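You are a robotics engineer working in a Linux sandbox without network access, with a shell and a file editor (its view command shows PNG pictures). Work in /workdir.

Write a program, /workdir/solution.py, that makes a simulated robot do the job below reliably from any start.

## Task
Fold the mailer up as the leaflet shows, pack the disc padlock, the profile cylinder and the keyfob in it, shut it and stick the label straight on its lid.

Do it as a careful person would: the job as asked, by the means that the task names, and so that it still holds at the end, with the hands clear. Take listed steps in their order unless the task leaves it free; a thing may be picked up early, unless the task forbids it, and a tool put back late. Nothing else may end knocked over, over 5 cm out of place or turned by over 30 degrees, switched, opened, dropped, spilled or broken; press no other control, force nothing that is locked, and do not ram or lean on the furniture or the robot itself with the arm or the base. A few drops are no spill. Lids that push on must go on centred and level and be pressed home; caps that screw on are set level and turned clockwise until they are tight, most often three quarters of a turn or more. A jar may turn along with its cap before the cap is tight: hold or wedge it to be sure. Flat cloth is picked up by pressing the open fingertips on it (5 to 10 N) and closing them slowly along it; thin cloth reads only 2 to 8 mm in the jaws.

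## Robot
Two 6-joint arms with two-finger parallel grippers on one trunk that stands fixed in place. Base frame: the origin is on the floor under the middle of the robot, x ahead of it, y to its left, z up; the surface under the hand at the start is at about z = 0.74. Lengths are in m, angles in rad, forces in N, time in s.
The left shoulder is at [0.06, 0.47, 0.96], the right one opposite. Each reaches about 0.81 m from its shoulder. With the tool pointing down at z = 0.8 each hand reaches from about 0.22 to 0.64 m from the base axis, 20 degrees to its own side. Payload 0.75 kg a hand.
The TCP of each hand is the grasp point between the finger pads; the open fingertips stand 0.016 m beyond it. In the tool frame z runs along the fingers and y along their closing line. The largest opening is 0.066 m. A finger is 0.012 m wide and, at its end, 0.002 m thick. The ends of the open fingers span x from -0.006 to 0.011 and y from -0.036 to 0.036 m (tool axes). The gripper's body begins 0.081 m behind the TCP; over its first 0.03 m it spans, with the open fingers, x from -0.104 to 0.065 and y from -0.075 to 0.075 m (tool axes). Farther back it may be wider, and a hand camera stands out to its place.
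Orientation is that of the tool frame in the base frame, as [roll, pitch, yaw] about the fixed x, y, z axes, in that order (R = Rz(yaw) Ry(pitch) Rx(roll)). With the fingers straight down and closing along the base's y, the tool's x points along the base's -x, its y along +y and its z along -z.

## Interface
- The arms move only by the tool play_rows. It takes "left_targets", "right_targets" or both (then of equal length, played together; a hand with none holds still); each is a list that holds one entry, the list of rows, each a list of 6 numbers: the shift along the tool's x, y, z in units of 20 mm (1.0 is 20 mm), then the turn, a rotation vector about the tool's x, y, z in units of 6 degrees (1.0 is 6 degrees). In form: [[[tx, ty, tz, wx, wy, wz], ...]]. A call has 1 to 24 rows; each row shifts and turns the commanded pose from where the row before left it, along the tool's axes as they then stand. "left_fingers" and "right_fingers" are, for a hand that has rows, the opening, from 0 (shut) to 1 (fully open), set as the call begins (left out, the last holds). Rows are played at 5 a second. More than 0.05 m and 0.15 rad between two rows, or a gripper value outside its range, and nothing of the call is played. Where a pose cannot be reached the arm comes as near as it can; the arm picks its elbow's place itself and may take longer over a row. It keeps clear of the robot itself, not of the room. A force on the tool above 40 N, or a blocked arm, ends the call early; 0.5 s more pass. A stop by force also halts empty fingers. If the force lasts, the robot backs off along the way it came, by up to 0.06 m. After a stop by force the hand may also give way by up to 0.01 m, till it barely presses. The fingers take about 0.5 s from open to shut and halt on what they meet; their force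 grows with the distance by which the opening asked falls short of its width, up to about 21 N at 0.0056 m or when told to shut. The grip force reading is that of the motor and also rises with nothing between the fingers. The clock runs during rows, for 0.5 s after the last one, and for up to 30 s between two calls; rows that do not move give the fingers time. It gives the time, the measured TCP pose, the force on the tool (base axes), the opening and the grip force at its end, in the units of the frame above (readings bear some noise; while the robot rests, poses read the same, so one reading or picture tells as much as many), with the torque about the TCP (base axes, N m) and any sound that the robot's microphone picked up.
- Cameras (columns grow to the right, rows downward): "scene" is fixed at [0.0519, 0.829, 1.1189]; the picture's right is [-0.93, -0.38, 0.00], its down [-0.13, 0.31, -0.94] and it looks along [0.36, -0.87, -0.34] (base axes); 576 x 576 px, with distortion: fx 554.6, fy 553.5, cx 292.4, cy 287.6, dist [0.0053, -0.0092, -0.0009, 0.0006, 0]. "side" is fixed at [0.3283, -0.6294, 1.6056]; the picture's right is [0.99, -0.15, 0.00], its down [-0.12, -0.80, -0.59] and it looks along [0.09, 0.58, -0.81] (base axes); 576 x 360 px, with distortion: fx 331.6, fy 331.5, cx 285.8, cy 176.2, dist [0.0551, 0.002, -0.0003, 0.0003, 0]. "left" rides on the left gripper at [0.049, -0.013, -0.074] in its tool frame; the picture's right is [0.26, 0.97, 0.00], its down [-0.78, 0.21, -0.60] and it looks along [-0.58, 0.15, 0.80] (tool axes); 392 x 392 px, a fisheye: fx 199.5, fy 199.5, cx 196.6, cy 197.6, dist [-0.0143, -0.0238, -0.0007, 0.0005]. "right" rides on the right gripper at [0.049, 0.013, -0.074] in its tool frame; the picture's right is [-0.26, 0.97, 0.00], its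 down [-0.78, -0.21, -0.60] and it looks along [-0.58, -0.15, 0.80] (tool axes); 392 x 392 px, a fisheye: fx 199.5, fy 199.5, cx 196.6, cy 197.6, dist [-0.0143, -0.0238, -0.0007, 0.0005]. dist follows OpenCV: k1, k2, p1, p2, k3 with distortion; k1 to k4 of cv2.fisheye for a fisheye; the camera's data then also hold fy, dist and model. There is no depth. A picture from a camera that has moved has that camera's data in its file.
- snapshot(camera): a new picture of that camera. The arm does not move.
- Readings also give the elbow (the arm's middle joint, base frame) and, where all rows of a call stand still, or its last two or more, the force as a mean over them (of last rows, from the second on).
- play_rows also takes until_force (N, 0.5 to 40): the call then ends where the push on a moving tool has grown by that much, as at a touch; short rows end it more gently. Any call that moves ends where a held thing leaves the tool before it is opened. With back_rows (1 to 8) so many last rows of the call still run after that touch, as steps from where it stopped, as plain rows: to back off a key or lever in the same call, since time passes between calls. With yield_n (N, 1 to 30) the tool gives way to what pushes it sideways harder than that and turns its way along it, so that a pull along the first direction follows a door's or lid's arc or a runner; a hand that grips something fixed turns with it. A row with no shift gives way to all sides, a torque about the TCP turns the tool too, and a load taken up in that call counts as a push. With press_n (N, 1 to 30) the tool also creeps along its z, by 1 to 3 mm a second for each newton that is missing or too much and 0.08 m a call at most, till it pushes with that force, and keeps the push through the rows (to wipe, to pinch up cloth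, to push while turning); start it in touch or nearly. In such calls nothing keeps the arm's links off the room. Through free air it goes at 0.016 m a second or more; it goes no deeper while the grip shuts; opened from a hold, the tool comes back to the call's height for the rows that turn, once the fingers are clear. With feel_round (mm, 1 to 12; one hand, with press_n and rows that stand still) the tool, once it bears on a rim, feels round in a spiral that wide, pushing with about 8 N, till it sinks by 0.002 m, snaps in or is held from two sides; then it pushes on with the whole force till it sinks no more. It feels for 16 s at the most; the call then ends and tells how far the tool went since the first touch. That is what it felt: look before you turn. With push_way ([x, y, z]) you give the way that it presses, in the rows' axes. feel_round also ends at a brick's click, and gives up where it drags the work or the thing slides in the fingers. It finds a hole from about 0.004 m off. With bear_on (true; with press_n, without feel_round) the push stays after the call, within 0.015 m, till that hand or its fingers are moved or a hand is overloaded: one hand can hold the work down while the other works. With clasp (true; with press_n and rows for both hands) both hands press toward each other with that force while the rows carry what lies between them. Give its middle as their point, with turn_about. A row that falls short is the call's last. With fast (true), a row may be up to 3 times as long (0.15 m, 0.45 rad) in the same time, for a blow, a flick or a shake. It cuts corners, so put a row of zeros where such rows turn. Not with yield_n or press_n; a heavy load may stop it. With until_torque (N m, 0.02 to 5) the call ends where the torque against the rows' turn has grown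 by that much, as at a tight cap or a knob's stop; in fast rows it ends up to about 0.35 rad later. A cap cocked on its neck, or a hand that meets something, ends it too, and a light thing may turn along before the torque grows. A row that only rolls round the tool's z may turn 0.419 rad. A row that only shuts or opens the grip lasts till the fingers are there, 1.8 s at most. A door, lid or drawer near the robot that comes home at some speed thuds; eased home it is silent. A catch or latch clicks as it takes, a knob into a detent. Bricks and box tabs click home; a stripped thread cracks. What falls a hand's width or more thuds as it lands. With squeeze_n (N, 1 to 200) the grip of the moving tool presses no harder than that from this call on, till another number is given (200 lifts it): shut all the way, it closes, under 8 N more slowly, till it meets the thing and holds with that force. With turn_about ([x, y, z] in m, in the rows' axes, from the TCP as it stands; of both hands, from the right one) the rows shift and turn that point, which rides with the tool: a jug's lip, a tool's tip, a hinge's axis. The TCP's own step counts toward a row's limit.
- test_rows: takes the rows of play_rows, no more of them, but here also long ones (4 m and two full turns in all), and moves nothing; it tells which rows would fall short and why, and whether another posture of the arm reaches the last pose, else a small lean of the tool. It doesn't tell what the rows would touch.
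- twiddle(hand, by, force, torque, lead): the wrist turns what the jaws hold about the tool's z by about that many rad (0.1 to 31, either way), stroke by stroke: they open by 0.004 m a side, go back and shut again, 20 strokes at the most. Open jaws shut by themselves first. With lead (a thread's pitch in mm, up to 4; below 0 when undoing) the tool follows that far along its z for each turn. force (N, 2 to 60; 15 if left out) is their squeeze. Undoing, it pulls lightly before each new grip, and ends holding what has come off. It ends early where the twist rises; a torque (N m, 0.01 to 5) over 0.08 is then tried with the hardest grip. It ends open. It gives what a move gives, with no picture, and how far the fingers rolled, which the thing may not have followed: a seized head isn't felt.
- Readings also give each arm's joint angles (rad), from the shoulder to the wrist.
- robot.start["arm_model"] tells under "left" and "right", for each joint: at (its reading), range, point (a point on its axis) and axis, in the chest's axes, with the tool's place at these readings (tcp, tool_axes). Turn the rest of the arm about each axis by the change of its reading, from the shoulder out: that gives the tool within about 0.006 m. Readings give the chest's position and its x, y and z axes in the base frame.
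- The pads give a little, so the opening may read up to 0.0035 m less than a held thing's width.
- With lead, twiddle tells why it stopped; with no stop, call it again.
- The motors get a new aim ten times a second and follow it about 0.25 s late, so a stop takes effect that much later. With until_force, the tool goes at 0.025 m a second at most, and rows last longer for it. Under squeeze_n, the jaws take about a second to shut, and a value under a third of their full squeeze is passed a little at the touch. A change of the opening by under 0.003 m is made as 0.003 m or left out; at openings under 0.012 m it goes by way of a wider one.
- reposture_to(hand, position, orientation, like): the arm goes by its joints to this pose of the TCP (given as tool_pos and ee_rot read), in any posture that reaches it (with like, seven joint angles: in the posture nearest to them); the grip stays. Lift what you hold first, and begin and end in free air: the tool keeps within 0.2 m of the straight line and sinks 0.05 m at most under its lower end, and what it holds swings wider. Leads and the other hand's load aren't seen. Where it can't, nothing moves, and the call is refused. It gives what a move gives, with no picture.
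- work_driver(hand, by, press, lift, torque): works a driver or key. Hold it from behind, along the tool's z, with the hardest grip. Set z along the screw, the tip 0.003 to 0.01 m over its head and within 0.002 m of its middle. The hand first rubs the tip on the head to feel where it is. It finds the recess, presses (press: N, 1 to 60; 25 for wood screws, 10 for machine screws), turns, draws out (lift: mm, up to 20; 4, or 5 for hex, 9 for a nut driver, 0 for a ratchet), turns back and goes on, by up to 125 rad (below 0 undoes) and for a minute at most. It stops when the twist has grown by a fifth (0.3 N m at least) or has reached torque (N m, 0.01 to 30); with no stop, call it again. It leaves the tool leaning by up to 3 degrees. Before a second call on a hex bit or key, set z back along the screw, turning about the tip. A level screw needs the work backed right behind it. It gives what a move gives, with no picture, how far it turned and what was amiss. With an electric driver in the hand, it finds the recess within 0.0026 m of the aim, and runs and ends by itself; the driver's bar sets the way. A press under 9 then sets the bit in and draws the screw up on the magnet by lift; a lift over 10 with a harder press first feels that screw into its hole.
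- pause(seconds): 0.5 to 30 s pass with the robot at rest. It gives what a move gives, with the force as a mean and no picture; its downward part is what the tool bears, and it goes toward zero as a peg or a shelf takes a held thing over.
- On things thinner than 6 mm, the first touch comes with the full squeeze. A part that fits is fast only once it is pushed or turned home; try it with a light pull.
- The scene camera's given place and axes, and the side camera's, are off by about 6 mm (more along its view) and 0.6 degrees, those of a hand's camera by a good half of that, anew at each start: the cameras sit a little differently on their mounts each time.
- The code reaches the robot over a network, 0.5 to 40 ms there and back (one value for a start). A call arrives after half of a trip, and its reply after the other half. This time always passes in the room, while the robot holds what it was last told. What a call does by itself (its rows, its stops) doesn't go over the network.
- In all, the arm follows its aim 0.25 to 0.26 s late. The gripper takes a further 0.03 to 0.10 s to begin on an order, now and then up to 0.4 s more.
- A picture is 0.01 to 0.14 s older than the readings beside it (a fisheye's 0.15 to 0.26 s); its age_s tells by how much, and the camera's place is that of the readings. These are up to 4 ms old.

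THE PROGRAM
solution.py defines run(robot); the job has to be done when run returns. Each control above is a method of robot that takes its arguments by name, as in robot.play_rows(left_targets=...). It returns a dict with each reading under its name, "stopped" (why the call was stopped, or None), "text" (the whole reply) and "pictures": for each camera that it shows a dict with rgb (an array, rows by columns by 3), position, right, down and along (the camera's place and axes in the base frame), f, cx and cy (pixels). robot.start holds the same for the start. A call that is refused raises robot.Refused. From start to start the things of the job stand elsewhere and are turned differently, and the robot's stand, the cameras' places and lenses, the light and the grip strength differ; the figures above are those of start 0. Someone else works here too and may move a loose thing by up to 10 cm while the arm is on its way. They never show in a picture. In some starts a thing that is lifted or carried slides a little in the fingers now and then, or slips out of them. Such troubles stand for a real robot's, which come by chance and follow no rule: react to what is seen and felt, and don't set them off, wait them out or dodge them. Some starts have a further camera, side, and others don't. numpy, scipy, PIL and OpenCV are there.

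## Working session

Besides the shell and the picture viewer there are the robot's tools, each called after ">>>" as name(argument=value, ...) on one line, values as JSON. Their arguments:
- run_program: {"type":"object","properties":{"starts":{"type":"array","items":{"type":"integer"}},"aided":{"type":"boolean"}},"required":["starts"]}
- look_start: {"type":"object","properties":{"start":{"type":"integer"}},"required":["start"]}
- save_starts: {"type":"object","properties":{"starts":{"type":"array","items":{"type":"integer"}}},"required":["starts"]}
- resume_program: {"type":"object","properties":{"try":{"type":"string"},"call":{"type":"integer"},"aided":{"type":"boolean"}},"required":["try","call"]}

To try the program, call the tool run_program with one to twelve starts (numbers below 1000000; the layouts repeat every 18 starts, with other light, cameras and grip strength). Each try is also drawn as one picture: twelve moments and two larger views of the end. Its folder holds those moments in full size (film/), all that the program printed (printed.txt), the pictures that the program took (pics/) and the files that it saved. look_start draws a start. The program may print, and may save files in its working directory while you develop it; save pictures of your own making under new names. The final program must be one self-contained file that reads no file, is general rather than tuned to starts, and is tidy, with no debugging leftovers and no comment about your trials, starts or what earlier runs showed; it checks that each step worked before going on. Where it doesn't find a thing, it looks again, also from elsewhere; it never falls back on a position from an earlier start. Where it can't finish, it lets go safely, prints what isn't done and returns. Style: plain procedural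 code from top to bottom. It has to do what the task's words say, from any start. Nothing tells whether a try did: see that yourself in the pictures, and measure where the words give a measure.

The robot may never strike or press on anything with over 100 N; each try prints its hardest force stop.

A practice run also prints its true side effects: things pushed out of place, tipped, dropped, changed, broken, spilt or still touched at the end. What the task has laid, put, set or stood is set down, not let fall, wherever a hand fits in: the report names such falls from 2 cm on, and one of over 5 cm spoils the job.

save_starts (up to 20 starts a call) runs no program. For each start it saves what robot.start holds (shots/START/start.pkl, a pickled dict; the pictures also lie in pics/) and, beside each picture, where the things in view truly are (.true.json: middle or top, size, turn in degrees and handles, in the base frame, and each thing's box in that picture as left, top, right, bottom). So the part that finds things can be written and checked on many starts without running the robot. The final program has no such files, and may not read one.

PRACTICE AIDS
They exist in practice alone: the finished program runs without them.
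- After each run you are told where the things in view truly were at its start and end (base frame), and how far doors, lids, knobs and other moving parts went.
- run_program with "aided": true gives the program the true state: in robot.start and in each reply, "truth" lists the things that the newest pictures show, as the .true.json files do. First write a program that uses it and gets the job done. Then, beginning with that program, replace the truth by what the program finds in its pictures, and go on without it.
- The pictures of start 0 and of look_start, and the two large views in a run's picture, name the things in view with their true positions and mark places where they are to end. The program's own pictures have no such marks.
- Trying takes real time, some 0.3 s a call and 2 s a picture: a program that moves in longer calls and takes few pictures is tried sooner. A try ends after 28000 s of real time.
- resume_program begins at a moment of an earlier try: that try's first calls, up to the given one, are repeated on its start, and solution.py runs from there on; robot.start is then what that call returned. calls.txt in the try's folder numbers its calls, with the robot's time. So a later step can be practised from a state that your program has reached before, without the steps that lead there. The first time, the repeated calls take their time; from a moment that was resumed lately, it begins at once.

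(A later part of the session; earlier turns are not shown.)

```bash
cd /workdir/src; cat e_act.py f_fold.py
```

```text
# ---------------------------------------------------------------- working the card

def leading(R, direction, opening=0.0):
    """The corner of the fingertips that is foremost in that direction."""
    x, y, _ = np.tanh(6 * R.T @ direction)
    return TIP + [x * 0.0055, y * (opening / 2 + 0.001), 0]


def crease(name, changed={}):
    """A point on the panel's crease and the crease's direction."""
    frame = panel_frames(changed)[name]
    return apply(frame, PANELS[name][1]), frame[:3, :3] @ PANELS[name][2]


def on_panel(name, changed, x, y, lift=0.0):
    """Where the blank's point (x, y), lifted off the card's middle plane, is with the panel folded so far (mm)."""
    return apply(panel_frames(changed)[name], np.array([x, y, lift]) * MM)


def hold(hand, x, y, out, back=0, opening=0.05, heading=90):
    """Press the mailer to the table with the fingertips."""
    R = facing(hand, heading, back, out)
    T = placed(R, spot(hand, x, y, 3), leading(R, -UP) * [1, 0, 1])
    travel(hand, nudge(drawn_back(T, 0.07), UP * 0.04))
    go({hand: nudge(T, UP * 0.008)}, {hand: opening})
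    go({hand: [T, (T, -UP * 15)]}, step=0.004)


def let_go(hand):
    T = aim(hand)
    go({hand: [T, nudge(T, UP * 0.004), nudge(drawn_back(T, 0.07), UP * 0.04)]})


def push_braced(hand, stages, **options):
    """Go through the stages (pose, force) while the holding hand pushes the other way, so that the mailer stays."""
    other = OTHER[hand]
    return go({hand: stages, other: [(aim(other), -UP * 15 - force * [0.7, 0.7, 0]) for _, force in stages]}, **options)


def flick(hand, name, x, y, R, shares, degrees, force=7):
    """Raise a panel that lies flat by the friction of a fingertip against its edge; the creases share the turn."""
    point, axis = crease(name)
    edge = on_panel(name, dict.fromkeys(shares, 0), x, y, -1.5)
    outward = unit(edge - point - axis * ((edge - point) @ axis))
    tip = finger_towards(R, outward, OPENING)
    outside = placed(R, edge + outward * 0.006, tip)
    travel(hand, nudge(outside, UP * 0.09))
    go({hand: nudge(outside, UP * 0.006)}, {hand: OPENING})
    go({hand: [outside, (outside, -UP * 6)]}, step=0.004, rest=1)
    sunk = UP * gap(outside, where(hand))[2]
    T = placed(R, edge + sunk, tip)
    push_braced(hand, [(T, -UP * 6 - outward * 9), (T, -UP * 4 - outward * force)], rest=1)
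    stages = []
    for a in np.r_[1, 3, 5, np.linspace(8, degrees, int(degrees / 6))]:
        radial = turn(axis * np.radians(a)) @ outward
        T = placed(R, on_panel(name, {n: share * a for n, share in shares.items()}, x, y, -1.5) + sunk, tip)
        stages.append((T, -radial * force + np.cross(axis, radial) * 1.5))
    push_braced(hand, stages + [(nudge(T, radial * 0.012 + UP * rise), NO_FORCE) for rise in (0, 0.02)])
    for n, share in shares.items():
        expect(n, share * degrees * 0.52 - 3, 8)


def between(stages, step=8):
    """The stages' rows with others in between, so that no number changes by more than the step."""
    stages = np.array(stages, float)
    return np.concatenate([stages[:1]] + [np.linspace(a, b, int(abs(b - a).max() / step) + 2)[1:] for a, b in zip(stages, stages[1:])])


def finger_towards(R, direction, opening):
    """The tip of the finger that stands on that side."""
    return TIP + [0, np.sign(R[:, 1] @ direction) * opening / 2, 0]


def against(name, changed, x, y, depth, R, tip, slant):
    """The pose in which a finger bears on the panel's outer face: with its tip so far (mm) from the edge's point (x, y),
    or, where the finger's face leans over the panel, with that face on the edge."""
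    frame = panel_frames(changed)[name]
    point, axis = crease(name, changed)
    edge = apply(frame, np.array([x, y, -1.5]) * MM)
    radial, face = (unit(v - axis * (v @ axis)) for v in (edge - point, R @ rot('x', slant * np.sign(tip[1])) @ -UP))
    return placed(R, edge - depth * MM * (face if face @ frame[:3, 2] > 0 else radial), tip)


def insist(hand, T, limit=0.012):
    """Make up for what the card's spring holds the hand back by."""
    lead = np.zeros(3)
    for _ in range(2):
        lead += gap(where(hand), T)[:3]
        go({hand: nudge(T, unit(lead) * min(limit, np.linalg.norm(lead)))}, rest=1)


def wanting(hand):
    """The further push at the fingertips that would bring the hand to where it was sent."""
    T, J, _ = forward(hand, S['q'][hand] + S['x'][OFFSETS[hand]])
    J = J[:3] + np.cross(J[3:].T, T[:3, :3] @ TIP).T
    return np.linalg.solve((J / STIFFNESS) @ J.T + 3e-4 * np.eye(3), apply(aim(hand), TIP) - apply(where(hand), TIP))


def push_through(hand, path, limit=14):
    """Follow the path step by step against the card's spring, while the holding hand keeps the mailer in its place."""
    other, push, brace = OTHER[hand], NO_FORCE, NO_FORCE
    held, down = aim(other), S['force'][other] * UP
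    for T in path:
        if not go({hand: (T, push), other: (held, down + (brace - 0.7 * push) * [1, 1, 0])}):
            return False
        push, brace = (unit(f) * min(limit, np.linalg.norm(f)) for f in (push + 0.7 * wanting(hand), brace + 0.7 * wanting(other) * [1, 1, 0]))
    return True


def close_in(hand, T, opening):
    """Narrow the jaws in small steps while the hand goes to the pose."""
    start, wide = aim(hand), width(hand)
    for t in np.linspace(0, 1, int(np.ceil((wide - opening) / 0.009)) + 1)[1:]:
        go({hand: blend(start, T, t)}, {hand: wide + t * (opening - wide)})


def astride(name, x, y, towards, changed, flip):
    """The pose with the panel between the fingertips at the blank's point (x, y), the wrist in that direction on the blank."""
    frame = panel_frames(changed)[name]
    z, closing = -frame[:3, :3] @ np.r_[np.cos(np.radians(towards)), np.sin(np.radians(towards)), 0], flip * frame[:3, 2]
    return placed(np.c_[np.cross(closing, z), closing, z], apply(frame, np.array([x, y, 0]) * MM))


def drawn_back(T, distance):
    return T @ pose([0, 0, -distance])


def pinch(hand, T):
    """Shut the jaws at this pose; True where they hold card."""
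    go({hand: T}, {hand: 0}, rest=4)
    return 0.0008 < width(hand) < 0.013


def scoop(hand, name, x, edge, T):
    """Slip the lower finger along the table under the edge of a flap that stands a little off it."""
    R = T[:3, :3]
    outside, under = (placed(R, spot(hand, x, y, 5), finger_towards(R, -UP, OPENING)) for y in (edge + 10, edge - 12))
    travel(hand, nudge(outside, UP * 0.07))
    go({hand: nudge(outside, UP * 0.01)}, {hand: OPENING})
    go({hand: [outside, under]}, step=0.008)


def steer(name, x, y, flip, creases, stages):
    """Poses that carry a pinched panel through stages of the wrist's direction on the blank and these creases' angles."""
    return [astride(name, x, y, towards, dict(zip(creases, degrees)), flip) for towards, *degrees in between(stages, 6)]


def wait(seconds):
    S['now'] = S['robot'].pause(seconds=seconds)


def drag(place, at, out):
    """Slide the mailer over the table under both hands."""
    start, grips = S['x'][PLACE].copy(), {}
    for hand in HANDS:
        grips[hand] = placed(box()[:3, :3].T @ facing(hand, 90, 0, out), spot(hand, *at, 3))
        travel(hand, nudge(grips[hand], UP * 0.09))
    go({hand: nudge(T, UP * 0.004) for hand, T in grips.items()}, dict.fromkeys(HANDS, 0))
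    go({hand: [T, (T, -UP * 10)] for hand, T in grips.items()}, step=0.004)
    before = [apply(inv(box()) @ where(hand), TIP) for hand in HANDS]
    paths = {hand: [] for hand in HANDS}
    for t in np.linspace(0, 1, 9)[1:]:
        last, S['x'][PLACE] = box(), start + t * (place - start)
        for hand, T in grips.items():
            step = apply(box() @ inv(last) @ T, TIP) - apply(T, TIP)
            grips[hand] = nudge(T, step)
            paths[hand].append((grips[hand], -UP * 10 + unit(step) * min(4, np.linalg.norm(step) / 0.001)))
    slack = {hand: unit(gap(path[0][0], path[-1][0])[:3]) * 0.006 for hand, path in paths.items()}
    go({hand: [(nudge(T, slack[hand]), force) for T, force in path] for hand, path in paths.items()}, step=0.012, rest=1)
    after = [apply(where(hand), TIP) - slack[hand] for hand in HANDS]
    yaw = np.angle(complex(*(after[0] - after[1])[:2]) / complex(*(before[0] - before[1])[:2]))
    S['x'][PLACE] = np.r_[(np.mean(after, 0) - turn(yaw * UP) @ np.mean(before, 0))[:2], yaw]
    go({hand: [where(hand), nudge(where(hand), UP * 0.005), nudge(where(hand), UP * 0.09)] for hand in HANDS})
    may_have_slid(0.015)


def slide_to(place, at, out, seen_from):
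    for _ in range(4):
        drag(place, at, out)
        look('left', seen_from, 190, 150, far=True)
        look('right', seen_from, 190, 110)
        if (abs(S['x'][PLACE] - place) < [0.01, 0.012, 0.06]).all():
            return True
    return False


# ---------------------------------------------------------------- folding the tray

def take_card(hand, T, bend=1, opening=0.04):
    """Come along the fingers astride the card and pinch it; backs off where they shut on nothing."""
    travel(hand, drawn_back(T, 0.07), bend)
    go({hand: drawn_back(T, 0.04)}, {hand: opening})
    go({hand: T})
    if pinch(hand, T):
        return True
    release(hand, opening)
    return False


def release(hand, opening=0.03):
    T = aim(hand)
    go({hand: T})
    go({hand: T}, {hand: opening}, rest=1)
    go({hand: drawn_back(T, 0.07)})


def take_flap(name, x, edge, T, held_at):
    """Flick a flap on the left off the table and pinch it, while the right hand holds the blank down."""
    hold('right', *held_at)
    flick('left', name, x, edge, facing('left', 0, 0, 16), {name: 1}, 80)
    scoop('left', name, x, edge, T)
    if pinch('left', T):
        return True
    release('left', OPENING)
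    let_go('right')
    return False


def raise_back_wall(hand):
    """Lead the lid by its wing far over the base, so that the back wall springs back to upright."""
    grip = ('left wing', 195, 125, 1, ('back', 'lid', 'left wing'))
    if angle('back') < 15:
        path = steer(*grip, [(88, 0, 0, 50), (88, 40, 0, 35), (88, 88, 0, 15), (88, 44, 0, 25)])
        if not take_flap('left wing', 200, 150.6, path[0], (155, 65, 35)):
            return
        let_go('right')
        hold('right', -20, 60, 30)
        go({hand: path})
        let_go('right')
        start = (88, 44, 0, 25)
    else:
        start = (88, *map(angle, grip[4]))
        if not take_card(hand, steer(*grip, [start])[0], -1):
            return
    hold('right', -15, 168, 40)
    go({hand: steer(*grip, [start, (88, 90, 0, 10), (88, 130, 0, -12), (88, 153, 0, -28)])})
    wait(25)
    tell('top') #dbg
    go({hand: steer(*grip, [(88, 153, 0, -28), (88, 130, 3, -12), (88, 98, 18, 0), (88, 88, 8, 5)])})
    release(hand, 0.04)
    let_go('right')
    for name, degrees in (('back', 82), ('lid', 7), ('left wing', 4), ('left back ear', -8), ('right back ear', -8)):
        expect(name, degrees, 4)


def raise_front_wall(hand):
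    """Lead the front wall by its ear far over the base."""
    grip = ('left front ear', -106, 130, -1, ('front', 'left front ear'))
    if angle('front') < 25:
        path = steer(*grip, [(90, 0, 50), (110, 40, 30), (130, 80, 0)])
        if not take_flap('left front ear', -95, 158.4, path[0], (-22, 22, 24, 0, 0, 170)):
            return
        go({hand: path[:-1]})
        let_go('right')
    elif not take_card(hand, steer(*grip, [(130, *map(angle, grip[4]))])[0], -1):
        return
    hold('right', -15, 178, 40)
    path = steer(*grip, [(130, 92, -10), (120, 110, -30), (110, 130, -40), (100, 150, -40)])
    go({hand: steer(*grip, [(130, 80, 0), (130, 92, -10)])[:-1] + path})
    insist(hand, path[-1])
    wait(25)
    tell('top') #dbg
    go({hand: path[::-1]})
    release(hand, 0.04)
    let_go('right')
    for name, degrees in (('front', 84), ('left front ear', -6), ('right front ear', -6)):
        expect(name, degrees, 4)


def grip_front(hand, degrees, y=50, force=14):
    """Pinch the front wall from above and press the mailer to the table by it."""
    R = facing(hand, 90, 0, 35)
    found, held = (placed(R, on_panel('front', {'front': a}, -108, SIDE[hand] * y)) for a in (angle('front'), degrees))
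    if not take_card(hand, found):
        return False
    go({hand: [held, (held, -UP * force)]})
    return True


def grip_back_ear(hand):
    """Draw the back wall upright by its ear, and press the mailer to the table by it."""
    name = hand + ' back ear'
    frames = [panel_frames({'back': a, name: 90})[name] for a in np.linspace(angle('back'), 89, 4)]
    upright = placed(facing(hand, 180, 26, -3), apply(frames[-1], np.array([106, SIDE[hand] * 138, 0]) * MM))
    path = [frame @ inv(frames[-1]) @ upright for frame in frames]
    if take_card(hand, path[0]):
        go({hand: path[1:] + [(path[-1], -UP * 12)]})
        expect('back', 89, 3)


def fold_back_ear(hand):
    name, path = hand + ' back ear', []
    for degrees, z, heading, back, out in between([(-33, 32, 90, 7, 56), (35, 30, 75, 20, 55), (80, 26, 60, 34, 46),
                                                   (120, 22, 45, 42, 33), (163, 18, 45, 42, 32)], 12):
        R = facing(hand, heading, back, out)
        push = panel_frames({name: degrees})[name][:3, 2]
        path.append(placed(R, on_panel(name, {name: degrees}, 61.5 + z, SIDE[hand] * 146, -1.5), leading(R, push)))
    hold(OTHER[hand], -15, 170, 42)
    travel(hand, nudge(drawn_back(path[0], 0.07), UP * 0.04), -1)
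    go({hand: [drawn_back(path[0], 0.03), path[0]]}, {hand: 0})
    go({hand: path})
    insist(hand, path[-1])
    wait(2)
    go({hand: [path[-2], path[-3], drawn_back(path[-3], 0.11)]})
    let_go(OTHER[hand])
    expect(name, 90, 6)


def fold_front_ear(hand):
    name, R = hand + ' front ear', facing(hand, 0, 5, 12)
    path = [placed(R, on_panel(name, {'front': 85, name: degrees}, -118, SIDE[hand] * 138, -12) - UP * 0.008)
            for degrees, in between([(-25,), (172,)], 12)]
    if not grip_front(OTHER[hand], 85):
        return
    travel(hand, nudge(path[0], UP * 0.07))
    go({hand: nudge(path[0], UP * 0.03)}, {hand: 0})
    go({hand: path})
    wait(2)
    go({hand: path[::-1][:8] + [nudge(path[-9], UP * 0.06)]})
    release(OTHER[hand])
    expect(name, 90, 6)


def side_panels(hand):
    return [hand + name for name in (' outer wall', ' wall top', ' inner wall')]


def start_side(hand):
    """Tip the tray to get under the flat side wall, and bend that up so that it stays off the table."""
    s, holder, chain = SIDE[hand], OTHER[hand], side_panels(hand)
    if not grip_front(holder, 88):
        return
    held = aim(holder)
    go({holder: nudge(held, UP * 0.02 + box()[:3, 0] * 0.004)}, step=0.008)
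    path = steer(chain[2], -38, s * 222, -s, chain, [(s * 95, 0, 25, 25), (s * 100, 45, 15, 15), (s * 105, 85, 8, 8)])
    scoop(hand, chain[2], -38, 243, path[0])
    go({holder: [held, (held, -UP * 14)]}, step=0.005)
    go({hand: path[0]})
    if pinch(hand, path[0]):
        go({hand: path + path[::-1][:7]})
        for name, degrees in zip(chain, (40, 4, 8)):
            expect(name, degrees, 6)
    release(hand, 0.04)
    release(holder)


def rolling_path(hand, opening):
    """A finger's way against the straight side wall, till that stands upright with its inner half level."""
    s, (outer, top, inner), path = SIDE[hand], side_panels(hand), []
    for a, b, heading, out in between([(27, 10, 135, 22), (52, 20, 145, 20), (70, 60, 165, 14), (84, 85, 180, 6), (91, 95, 180, 0)]):
        R = facing(hand, heading, 0, out)
        tip = finger_towards(R, -s * box()[:3, 1], opening + 0.002)
        path.append(against(inner, {outer: a, top: b / 2, inner: b / 2}, -28, s * 243, 30, R, tip, 23))
    return path


def righting_path(hand, opening):
    """The way of the jaws astride a side wall that was rolled before and has sprung back."""
    s, outer, path = SIDE[hand], hand + ' outer wall', []
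    for lean, in between([(np.clip(96 - angle(outer), 15, 48),), (0,)], 6):
        R = facing(hand, 180 - 1.2 * lean, 0.2 * lean, 0.75 * lean)
        tip = finger_towards(R, s * box()[:3, 1], opening)
        path.append(placed(R, on_panel(outer, {outer: 90 - lean}, -38, s * 166, -2), tip))
    return path


def roll_side(hand):
    """Push the side wall up and over the ears, till the jaws stand astride it, and lock it; False where it gave no click."""
    holder, (outer, top, inner), outward = OTHER[hand], side_panels(hand), SIDE[hand] * box()[:3, 1]
    if not grip_front(holder, 88, 33, 18):
        return False
    standing, R, S['clicks'] = angle(outer) > 80, facing(hand, 180, 0, 0), 0
    way, opening = (righting_path, 0.062) if angle(top) + angle(inner) > 50 else (rolling_path, 0.048)
    path = way(hand, opening)
    ready = nudge(path[0], outward * 0.006)
    travel(hand, nudge(ready, UP * 0.08 + outward * 0.02))
    go({hand: ready}, {hand: opening})
    high, *low = (placed(R, spot(hand, -28, 106, z), finger_towards(R, outward, 0.048)) for z in (56, 42, 28))
    if push_through(hand, path + path[-1:]) and go({hand: high, holder: (aim(holder), -UP * 14)}, {hand: 0.048}, step=0.008):
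        tell('high') #dbg
        if angle(holder + ' outer wall') < 80:
            release(holder)
            grip_back_ear(holder)
        tell('pulled') #dbg
        if go({hand: low}, step=0.012):
            tell('astride') #dbg
            lock_side(hand)
    locked = S['clicks'] >= 2
    for name, degrees in zip(side_panels(hand), (90, 80, 100) if locked else (50, 34, 70)):
        expect(name, degrees, 0 if locked else 8)
    for name in (hand + ' front ear', hand + ' back ear'):
        expect(name, 90, 0 if locked else 4)
    release(hand, 0.028 if locked else 0.048)
    release(holder)
    return locked or standing


def lock_side(hand):
    """Squeeze the rolled wall so that its tabs cross the floor, then drag them down till both have clicked home."""
    for height in (15, 19, 12):
        T = placed(facing(hand, 180, 0, 0), spot(hand, -28, 100, height))
        close_in(hand, T, 0.028)
        go({hand: [T, nudge(T, UP * 0.003), nudge(T, UP * 0.007)]}, {hand: 0}, rest=5)
        show(hand) #dbg
        if width(hand) < 0.013:
            T = where(hand)
            go({hand: T}, {hand: 0}, rest=2, squeeze_n=6)
            for depth in np.arange(0.004, apply(T, TIP)[2] - TABLE - 0.003, 0.004):
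                if S['clicks'] >= 2 or not go({hand: (nudge(T, -UP * depth), -UP * 8)}, rest=1):
                    break
                show(hand, S['clicks']) #dbg
        go({hand: where(hand)}, {hand: max(0.022, width(hand) + 0.006)}, squeeze_n=200)
        if S['clicks'] >= 2:
            break
        go({hand: nudge(aim(hand), UP * 0.008)})


def fold(step, hand, name, least, seen_from=-25):
    """Do a folding step and look at it from both sides, again and again till the panel is seen at that angle at least."""
    choices = [{name: degrees} for degrees in (0, 18, 36, 54, 72, 90)]
    if step is roll_side:
        choices = [dict(zip(side_panels(hand), degrees)) for degrees in ((40, 4, 8), (45, 18, 30), (35, 20, 65), (50, 34, 70), (90, 80, 100))]
    for _ in range(4):
        outcome = step(hand)
        fits = np.concatenate([look(viewer, seen_from, name=name, choices=choices)['fits'][name] for viewer in (hand, OTHER[hand])])
        check(name, fits) #dbg
        if outcome is not False and angle(name) >= least and fits.sum() >= 0.45 * len(fits):
            return True
        RETRY.append(name) #dbg
    return False
```

```bash
cd /workdir/src; cat g_items.py h_shut.py j_main.py
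```

```text
# ---------------------------------------------------------------- the things to pack
# name: (width across the grip, height, radius of the window it is matched in)

ITEMS = {'disc padlock': (0.057, 0.018, 0.036), 'profile cylinder': (0.033, 0.017, 0.043), 'keyfob': (0.036, 0.016, 0.038)}


def drawing(name, u, v):
    """The thing's colours seen from above, at points given in mm along and across it."""
    table, steel, brass, dark, blue = (90, 93, 105), (175, 175, 175), (195, 150, 65), (60, 60, 70), (60, 105, 200)
    patches = {
        'disc padlock': [(np.hypot(u, v) < 28.6, steel), ((u > 10) & (u < 29) & (abs(v) < 8), table), (np.hypot(u + 3, v) < 8, brass)],
        'profile cylinder': [((abs(u) < 35) & (abs(v) < 16), brass), ((abs(u) < 5) & (abs(v - 8) < 8), dark)],
        'keyfob': [(np.hypot(np.maximum(abs(u) - 19, 0), np.maximum(abs(v) - 7, 0)) < 11, blue),
                   (np.hypot(abs(u - 8) - 8, v) < 6, steel)]}
    image = np.full(u.shape + (3,), table, np.float32)
    for where_so, colour in patches[name]:
        image[where_so] = colour
    return image


def features(image):
    """Warmth of colour, and strength of edges whichever side is the brighter."""
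    logs = cv2.GaussianBlur(np.log(image + 25), (0, 0), 0.8)
    slopes = np.sqrt(sum(np.gradient(logs, axis=axis) ** 2 for axis in (0, 1)).sum(2))
    return logs[..., 0] - logs[..., 2], cv2.GaussianBlur(np.tanh(slopes / 0.15), (0, 0), 0.7)


def match_item(name, picture, centre, half, step, yaws):
    """Where around that centre the thing fits best: score (1 at most), x, y and yaw."""
    _, height, radius = ITEMS[name]
    points, local = square(half + radius, step) + centre, square(radius, step)
    image, seen = from_above(picture, points, TABLE + height - 0.001)
    if not seen.any():
        return (0, *centre, 0)
    image[~seen] = np.median(image[seen], 0)
    window = np.float32(np.linalg.norm(local, axis=2) < radius)
    window /= window.sum()
    found, best = features(image), (0, *centre, 0)
    spreads = [np.sqrt(abs(cv2.filter2D(f * f, -1, window) - cv2.filter2D(f, -1, window) ** 2) + 0.05 ** 2) for f in found]
    for yaw in yaws:
        u, v = np.moveaxis(local @ turn(yaw * UP)[:2, :2] / MM, -1, 0)
        scores = 0
        for f, spread, wanted in zip(found, spreads, features(drawing(name, u, v))):
            wanted = wanted - (wanted * window).sum()
            scores = scores + cv2.filter2D(f, -1, wanted * window / np.sqrt((wanted ** 2 * window).sum())) / spread / 2
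        scores = scores * seen * (abs(points - centre).max(2) <= half)
        best = max(best, (scores.max(), *points[np.unravel_index(scores.argmax(), scores.shape)], yaw))
    return best


def find_item(name, picture, centre, half):
    _, x, y, yaw = match_item(name, picture, centre, half, 0.002, np.radians(np.arange(0, 360, 12)))
    return match_item(name, picture, np.array([x, y]), 0.005, 0.001, yaw + np.radians(np.arange(-10, 11, 2)))


def survey(names, heading=0):
    """Look over the left of the table for these things; notes x, y and yaw of each, or None."""
    best = dict.fromkeys(names, (0.6,))
    for x, y in ((0.34, 0.34), (0.53, 0.26), (0.53, 0.46)):
        T = pose([x, y, 1.03], rot('y', -10 * (x > 0.5)) @ rot('z', heading) @ DOWN)
        travel('left', T)
        picture = still_picture('left', T)
        for name in names:
            best[name] = max(best[name], find_item(name, picture, np.array([0.48, 0.3]), 0.34))
    for name in names:
        S['items'][name] = best[name][1:] or None
    trace('survey', best) #dbg


def grasp_for(name):
    """The most upright grip across the thing that the left arm reaches, leant away from the fisheye and clear of the leaflet."""
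    (x, y, yaw), choices = S['items'][name], []
    for heading in (0, 180) + (-35, 35, 145, 215) * (name == 'disc padlock'):
        for lean, tilt in ((8, 0), (16, 0), (8, 7), (8, -7), (16, 7), (16, -7), (8, 14), (8, -14), (16, 14), (16, -14), (24, 0)):
            R = rot('z', np.degrees(yaw) + heading) @ rot('x', tilt) @ rot('y', lean) @ DOWN
            T = placed(R, np.array([x, y, TABLE + 0.004 + ITEMS[name][0] / 2 * np.sin(np.radians(abs(tilt)))]))
            palm = apply(T, np.concatenate(PALM[:4]))
            cost = lean + 2 * abs(tilt) + 0.1 * (heading % 180 > 0) + 400 * max(0, palm[:, 0].max() - 0.66) * (y < 0.3)
            choices.append((cost + 1000 * (palm[:, 0].min() < 0.19 and palm[:, 2].min() < 0.845), len(choices), T, lean))
    for _, _, T, lean in sorted(choices):
        q = posture('left', T)
        reached = [true_joints('left', P, q) for P in (T, drawn_back(T, 0.08))]
        if all(miss < 0.001 and q[2] > 0.45 and abs(q[4]) > 0.25 and abs(q[5]) < 2.9 for q, miss in reached):
            break
    return T, lean


def holds(name):
    return abs(width('left') - ITEMS[name][0]) < 0.008


def pick(name):
    """Look at the thing from close by, follow it if it has been moved, and lift it; gives the hand's lean, or None."""
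    for _ in range(3):
        T, lean = grasp_for(name)
        travel('left', drawn_back(T, 0.08))
        picture, noted = still_picture('left', drawn_back(T, 0.065)), S['items'][name]
        score, *S['items'][name] = find_item(name, picture, np.array(noted[:2]), 0.12)
        trace('pick', name, score, noted, lean) #dbg
        if score < 0.58:
            return None
        seen, new_lean = grasp_for(name)
        if np.linalg.norm(gap(T, seen)[:3]) < 0.02 and np.linalg.norm(gap(T, seen)[3:]) < 0.5:
            break
    else:
        return None
    go({'left': [drawn_back(seen, 0.05), drawn_back(seen, 0.025)]}, {'left': ITEMS[name][0] + 0.018})
    if go({'left': seen}, step=0.008):
        go({'left': seen}, {'left': 0}, rest=4)
    if holds(name) and go({'left': drawn_back(seen, 0.035)}, step=0.015) and holds(name):
        return new_lean
    go({'left': aim('left')}, {'left': OPENING}, rest=2)
    go({'left': drawn_back(seen, 0.08)})


def carry(name, stops):
    """Take the thing along straight lines, the hand turning as its joints allow; False where it has slipped out."""
    start, q, path = aim('left'), S['q']['left'], []
    for T in stops:
        end = posture('left', T)
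        for t in np.linspace(0, 1, int(abs(end - q).max() / 0.3) + 2)[1:]:
            path.append(pose(blend(start, T, t)[:3, 3], true_pose('left', q + t * (end - q))[:3, :3]))
        start, q = T, end
    return go({'left': path}) and holds(name)


def set_down(name, T):
    """Lower the thing till it bears, open a little and draw back; False where it was lost before."""
    go({'left': [drawn_back(T, 0.012)]}, step=0.015)
    go({'left': (T, -UP * 4)}, step=0.004, rest=1)
    held = holds(name)
    go({'left': aim('left')}, {'left': ITEMS[name][0] + 0.005}, rest=2)
    go({'left': [T, drawn_back(T, 0.025)]}, step=0.008)
    return held


def out_of_the_way(x, y):
    return y > max(0.31, 0.46 - 0.7 * max(0, x - 0.42))


def in_mailer(x, y):
    return (abs(apply(inv(box()), [x, y, TABLE])[:2]) < [0.05, 0.085]).all()


def park(name, lean):
    """Set the held thing down at the table's left, clear of the others."""
    others = np.array([place[:2] for other, place in S['items'].items() if place and other != name]).reshape(-1, 2)
    spots = [(x, y) for x in np.arange(0.32, 0.55, 0.02) for y in np.arange(0.4, 0.55, 0.02) if out_of_the_way(x, y - 0.045)]
    x, y = min(spots, key=lambda p: np.linalg.norm(p - aim('left')[:2, 3])
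               + 20 * np.maximum(0, 0.11 - np.linalg.norm(others - p, axis=1)).sum())
    T = placed(rot('y', lean) @ DOWN, np.array([x, y, TABLE + 0.004]))
    done = carry(name, [drawn_back(T, 0.035)]) and set_down(name, T)
    go({'left': drawn_back(aim('left'), 0.06)})
    S['items'][name] = (x, y, 0.0)
    return done


def pack(name, lean):
    """Set the held thing into the mailer; beside a wall the hand tilts inward, so that its fingers keep off the wall's top."""
    y, tilt = {'profile cylinder': (-57, -14), 'keyfob': (56, 14), 'disc padlock': (0, 0)}[name]
    R = box()[:3, :3] @ rot('x', tilt) @ rot('y', -lean) @ rot('z', 180) @ DOWN
    T = placed(R, spot('left', 4, y, 7 + ITEMS[name][0] / MM / 2 * np.sin(np.radians(abs(tilt)))))
    x, y, _ = apply(inv(box()), aim('left')[:3, 3]) / MM
    stops = [pose(spot('left', x, 330, 55), aim('left')[:3, :3])] * bool(x > 0 and y < 330)
    stops += [placed(rot('z', swing) @ R, spot('left', -10, y, z))
              for swing, y, z in ((50, 330, 40), (30, 240, 40), (15, 170, 92), (0, 100, 92))]
    if not carry(name, stops + [drawn_back(T, 0.088)]):
        return False
    set_down(name, T)
    go({'left': drawn_back(T, 0.1)})
    score, *S['items'][name] = find_item(name, still_picture('left', drawn_back(T, 0.11)), T[:2, 3], 0.04)
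    trace('packed', name, score) #dbg
    return score > 0.5


def move_item(name, deliver, is_there):
    """Pick the thing up and deliver it; where it is missed or lost, look for it again."""
    stand_by('right')
    for heading in (0, 40, -40, 0, 40):
        if S['items'][name]:
            if is_there(*S['items'][name][:2]):
                return True
            lean = pick(name)
            if lean is not None and deliver(name, lean) and is_there(*S['items'][name][:2]):
                return True
        survey([name], heading)
    return False


def clear_room():
    """Move the things to pack out of the space that folding needs."""
    survey(list(ITEMS))
    order = sorted(ITEMS, key=lambda name: -(S['items'][name] or (0, 0))[1])
    return all(move_item(name, park, out_of_the_way) for name in order)


# ---------------------------------------------------------------- shutting

def tuck_grip(hand, *stages):
    s = SIDE[hand]
    return steer('tuck', 295, s * 60, -s, ('lid', 'tuck'), [(s * 60, lid, tuck) for lid, tuck in stages])


def hold_tuck(hand, tuck):
    """Pinch the corner of the tuck flap, hold the lid upright by it and bend the flap so far."""
    path = tuck_grip(hand, (angle('lid'), angle('tuck')), (0, min(tuck, angle('tuck'))), (0, tuck))
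    if not take_card(hand, path[0], -1, 0.055):
        return False
    go({hand: path + [(path[-1], -UP * 5)]})
    expect('lid', 3, 3)
    expect('tuck', tuck * 0.93, 3)
    return True


def fold_wing(hand):
    name, path = hand + ' wing', []
    for degrees, back in between([(min(-20, angle(name) - 20), 0), (70, 10), (168, 42)], 12):
        R = facing(hand, 90, back, 62)
        push = panel_frames({'lid': 0, name: degrees})[name][:3, 2]
        path.append(placed(R, on_panel(name, {'lid': 0, name: degrees}, 196, SIDE[hand] * 137, -1.5), leading(R, push)))
    if not hold_tuck(OTHER[hand], 0):
        return
    travel(hand, drawn_back(path[0], 0.06), -1)
    go({hand: [drawn_back(path[0], 0.03), path[0]]}, {hand: 0})
    go({hand: path})
    insist(hand, path[-1], 0.008)
    wait(8)
    go({hand: path[::-1][:9] + [drawn_back(path[-9], 0.07)]})
    release(OTHER[hand], 0.04)
    expect(name, 96, 5)


def corner_grip(lid, tuck, opening):
    """The left hand's pose with one fingertip on the lid and one on the tuck flap, their crease between them."""
    frames, R = panel_frames({'lid': lid, 'tuck': tuck}), facing('left', 90, 0, 8)
    back, front = np.tan(np.radians([lid + angle('back') - 90, 270 - lid - tuck - angle('back')]))
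    corner = apply(frames['tuck'], np.array([248.3, 0, 0]) * MM) + unit(-frames['lid'][:3, 2] - frames['tuck'][:3, 2]) * 0.0026
    depth = opening / (back + front)
    return placed(R, corner - UP * depth + box()[:3, 0] * (depth * back - opening / 2))


def tuck_in(inward):
    """The right hand bends the tuck flap over; the left takes it over by the corner and steers it in behind the front wall."""
    if not hold_tuck('right', 98):
        return
    look('left', 0, 190, 215)
    check('tuck') #dbg
    start, ahead = corner_grip(angle('lid'), 98, 0.046), box()[:3, 0]
    travel('left', nudge(start, UP * 0.05 + ahead * 0.004))
    go({'left': [nudge(start, UP * 0.02 + ahead * 0.004), nudge(start, ahead * 0.004)]}, {'left': 0.062})
    go({'left': start}, {'left': 0.046}, rest=1)
    release('right', 0.009)
    go({'right': nudge(aim('right'), UP * 0.08)})
    go({'left': [(nudge(corner_grip(lid, 112, 0.046), ahead * inward * share), -UP * 4)
                 for lid, share in between([(12, 0), (25, 0.3), (38, 1), (54, 1)], 4)]}, step=0.008)
    tell('entering') #dbg
    go({'left': [(nudge(corner_grip(lid, tuck, 0.046), ahead * inward), -UP * 4)
                 for lid, tuck in between([(54, 112), (64, 112), (72, 108)], 3)]}, step=0.005)
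    tell('entered') #dbg
    go({'left': aim('left')}, {'left': 0.06}, rest=1)
    go({'left': nudge(aim('left'), UP * 0.07)})
    expect('lid', 73, 3)
    expect('tuck', 102, 3)


def press_lid(x, y, force, opening):
    T = placed(facing('left', 0, 0, 0), spot('left', x, y, 68))
    go({'left': nudge(T, UP * 0.012)}, {'left': opening})
    go({'left': [T, (T, -UP * force)]}, step=0.004, rest=1)
    go({'left': [T, nudge(T, UP * 0.012)]})


def shut_lid():
    sprung = [{'lid': lid, 'tuck': tuck} for lid in (0, 15, 30, 45, 58) for tuck in (30, 55)]
    for inward in (0.005, 0.008, 0.003, 0.011):
        tuck_in(inward)
        look('left', -40, 170, 190, 'lid', sprung)
        check('lid') #dbg
        if angle('lid') > 64 and angle('tuck') > 85:
            T = placed(facing('left', 0, 0, 0), spot('left', -35, 0, 115))
            travel('left', T)
            press_lid(-35, 0, 14, OPENING)
            go({'left': T})
            expect('lid', 91, 2)
            expect('tuck', 89, 0)
            look('left', 0, 170, 130, 'lid', sprung)
            check('lid') #dbg
            if angle('lid') > 87:
                return True
        else:
            look('right', -40, 170, 190)
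    return False


# ---------------------------------------------------------------- the job

def slide_forward():
    """Make room in front of the blank; turn it away from the feeder where that stands close."""
    label = find_label()
    x, y, _ = apply(label, [-LABEL[0] / 2, LABEL[1] / 2, 0]) if label is not None else (0, 0, 0)
    return slide_to((0.39, 0.095, -0.09) if x < 0.425 and y > -0.265 else (0.39, 0.085, 0), (-25, 178), 0, -25)


STEPS = [
    ('finding the blank', calibrate),
    ('clearing room to fold', clear_room),
    ('squaring the blank up', slide_to, (0.305, 0.05, 0), (95, 135), 10, 110),
    ('raising the back wall', fold, raise_back_wall, 'left', 'back', 74),
    ('sliding the blank forward', slide_forward),
    ('folding the left back ear', fold, fold_back_ear, 'left', 'left back ear', 78),
    ('folding the right back ear', fold, fold_back_ear, 'right', 'right back ear', 78),
    ('raising the front wall', fold, raise_front_wall, 'left', 'front', 74),
    ('folding the left front ear', fold, fold_front_ear, 'left', 'left front ear', 78),
    ('folding the right front ear', fold, fold_front_ear, 'right', 'right front ear', 78),
    ('lifting the left side', fold, start_side, 'left', 'left outer wall', 25),
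    ('locking the left side', fold, roll_side, 'left', 'left outer wall', 85),
    ('lifting the right side', fold, start_side, 'right', 'right outer wall', 25),
    ('locking the right side', fold, roll_side, 'right', 'right outer wall', 85),
    ('packing the profile cylinder', move_item, 'profile cylinder', pack, in_mailer),
    ('packing the keyfob', move_item, 'keyfob', pack, in_mailer),
    ('packing the disc padlock', move_item, 'disc padlock', pack, in_mailer),
    ('folding the right wing', fold, fold_wing, 'right', 'right wing', 88),
    ('folding the left wing', fold, fold_wing, 'left', 'left wing', 88),
    ('shutting the lid', shut_lid),
    ('sticking the label on', stick_label),
]


def clear_hands():
    for hand in HANDS:
        go({hand: where(hand)}, {hand: min(OPENING, width(hand) + 0.02)}, rest=2, squeeze_n=200)
        withdraw(hand)


def run(robot):
    begin(robot)
    first = restore() #dbg
    for number, (what, step, *arguments) in enumerate(STEPS):
        if number < first: continue #dbg
        if number >= globals().get('LAST', 99): break #dbg
        mark(str(number)) #dbg
        try:
            trouble = None if step(*arguments) else 'it did not work'
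        except (RuntimeError, robot.Refused) as error:
            trouble = error
        if trouble:
            print('Stopped at %s: %s. Not done: %s.' % (what, trouble, ', '.join(later[0] for later in STEPS[number:])))
            break
    dump() #dbg
    clear_hands()
    summary() #dbg
```

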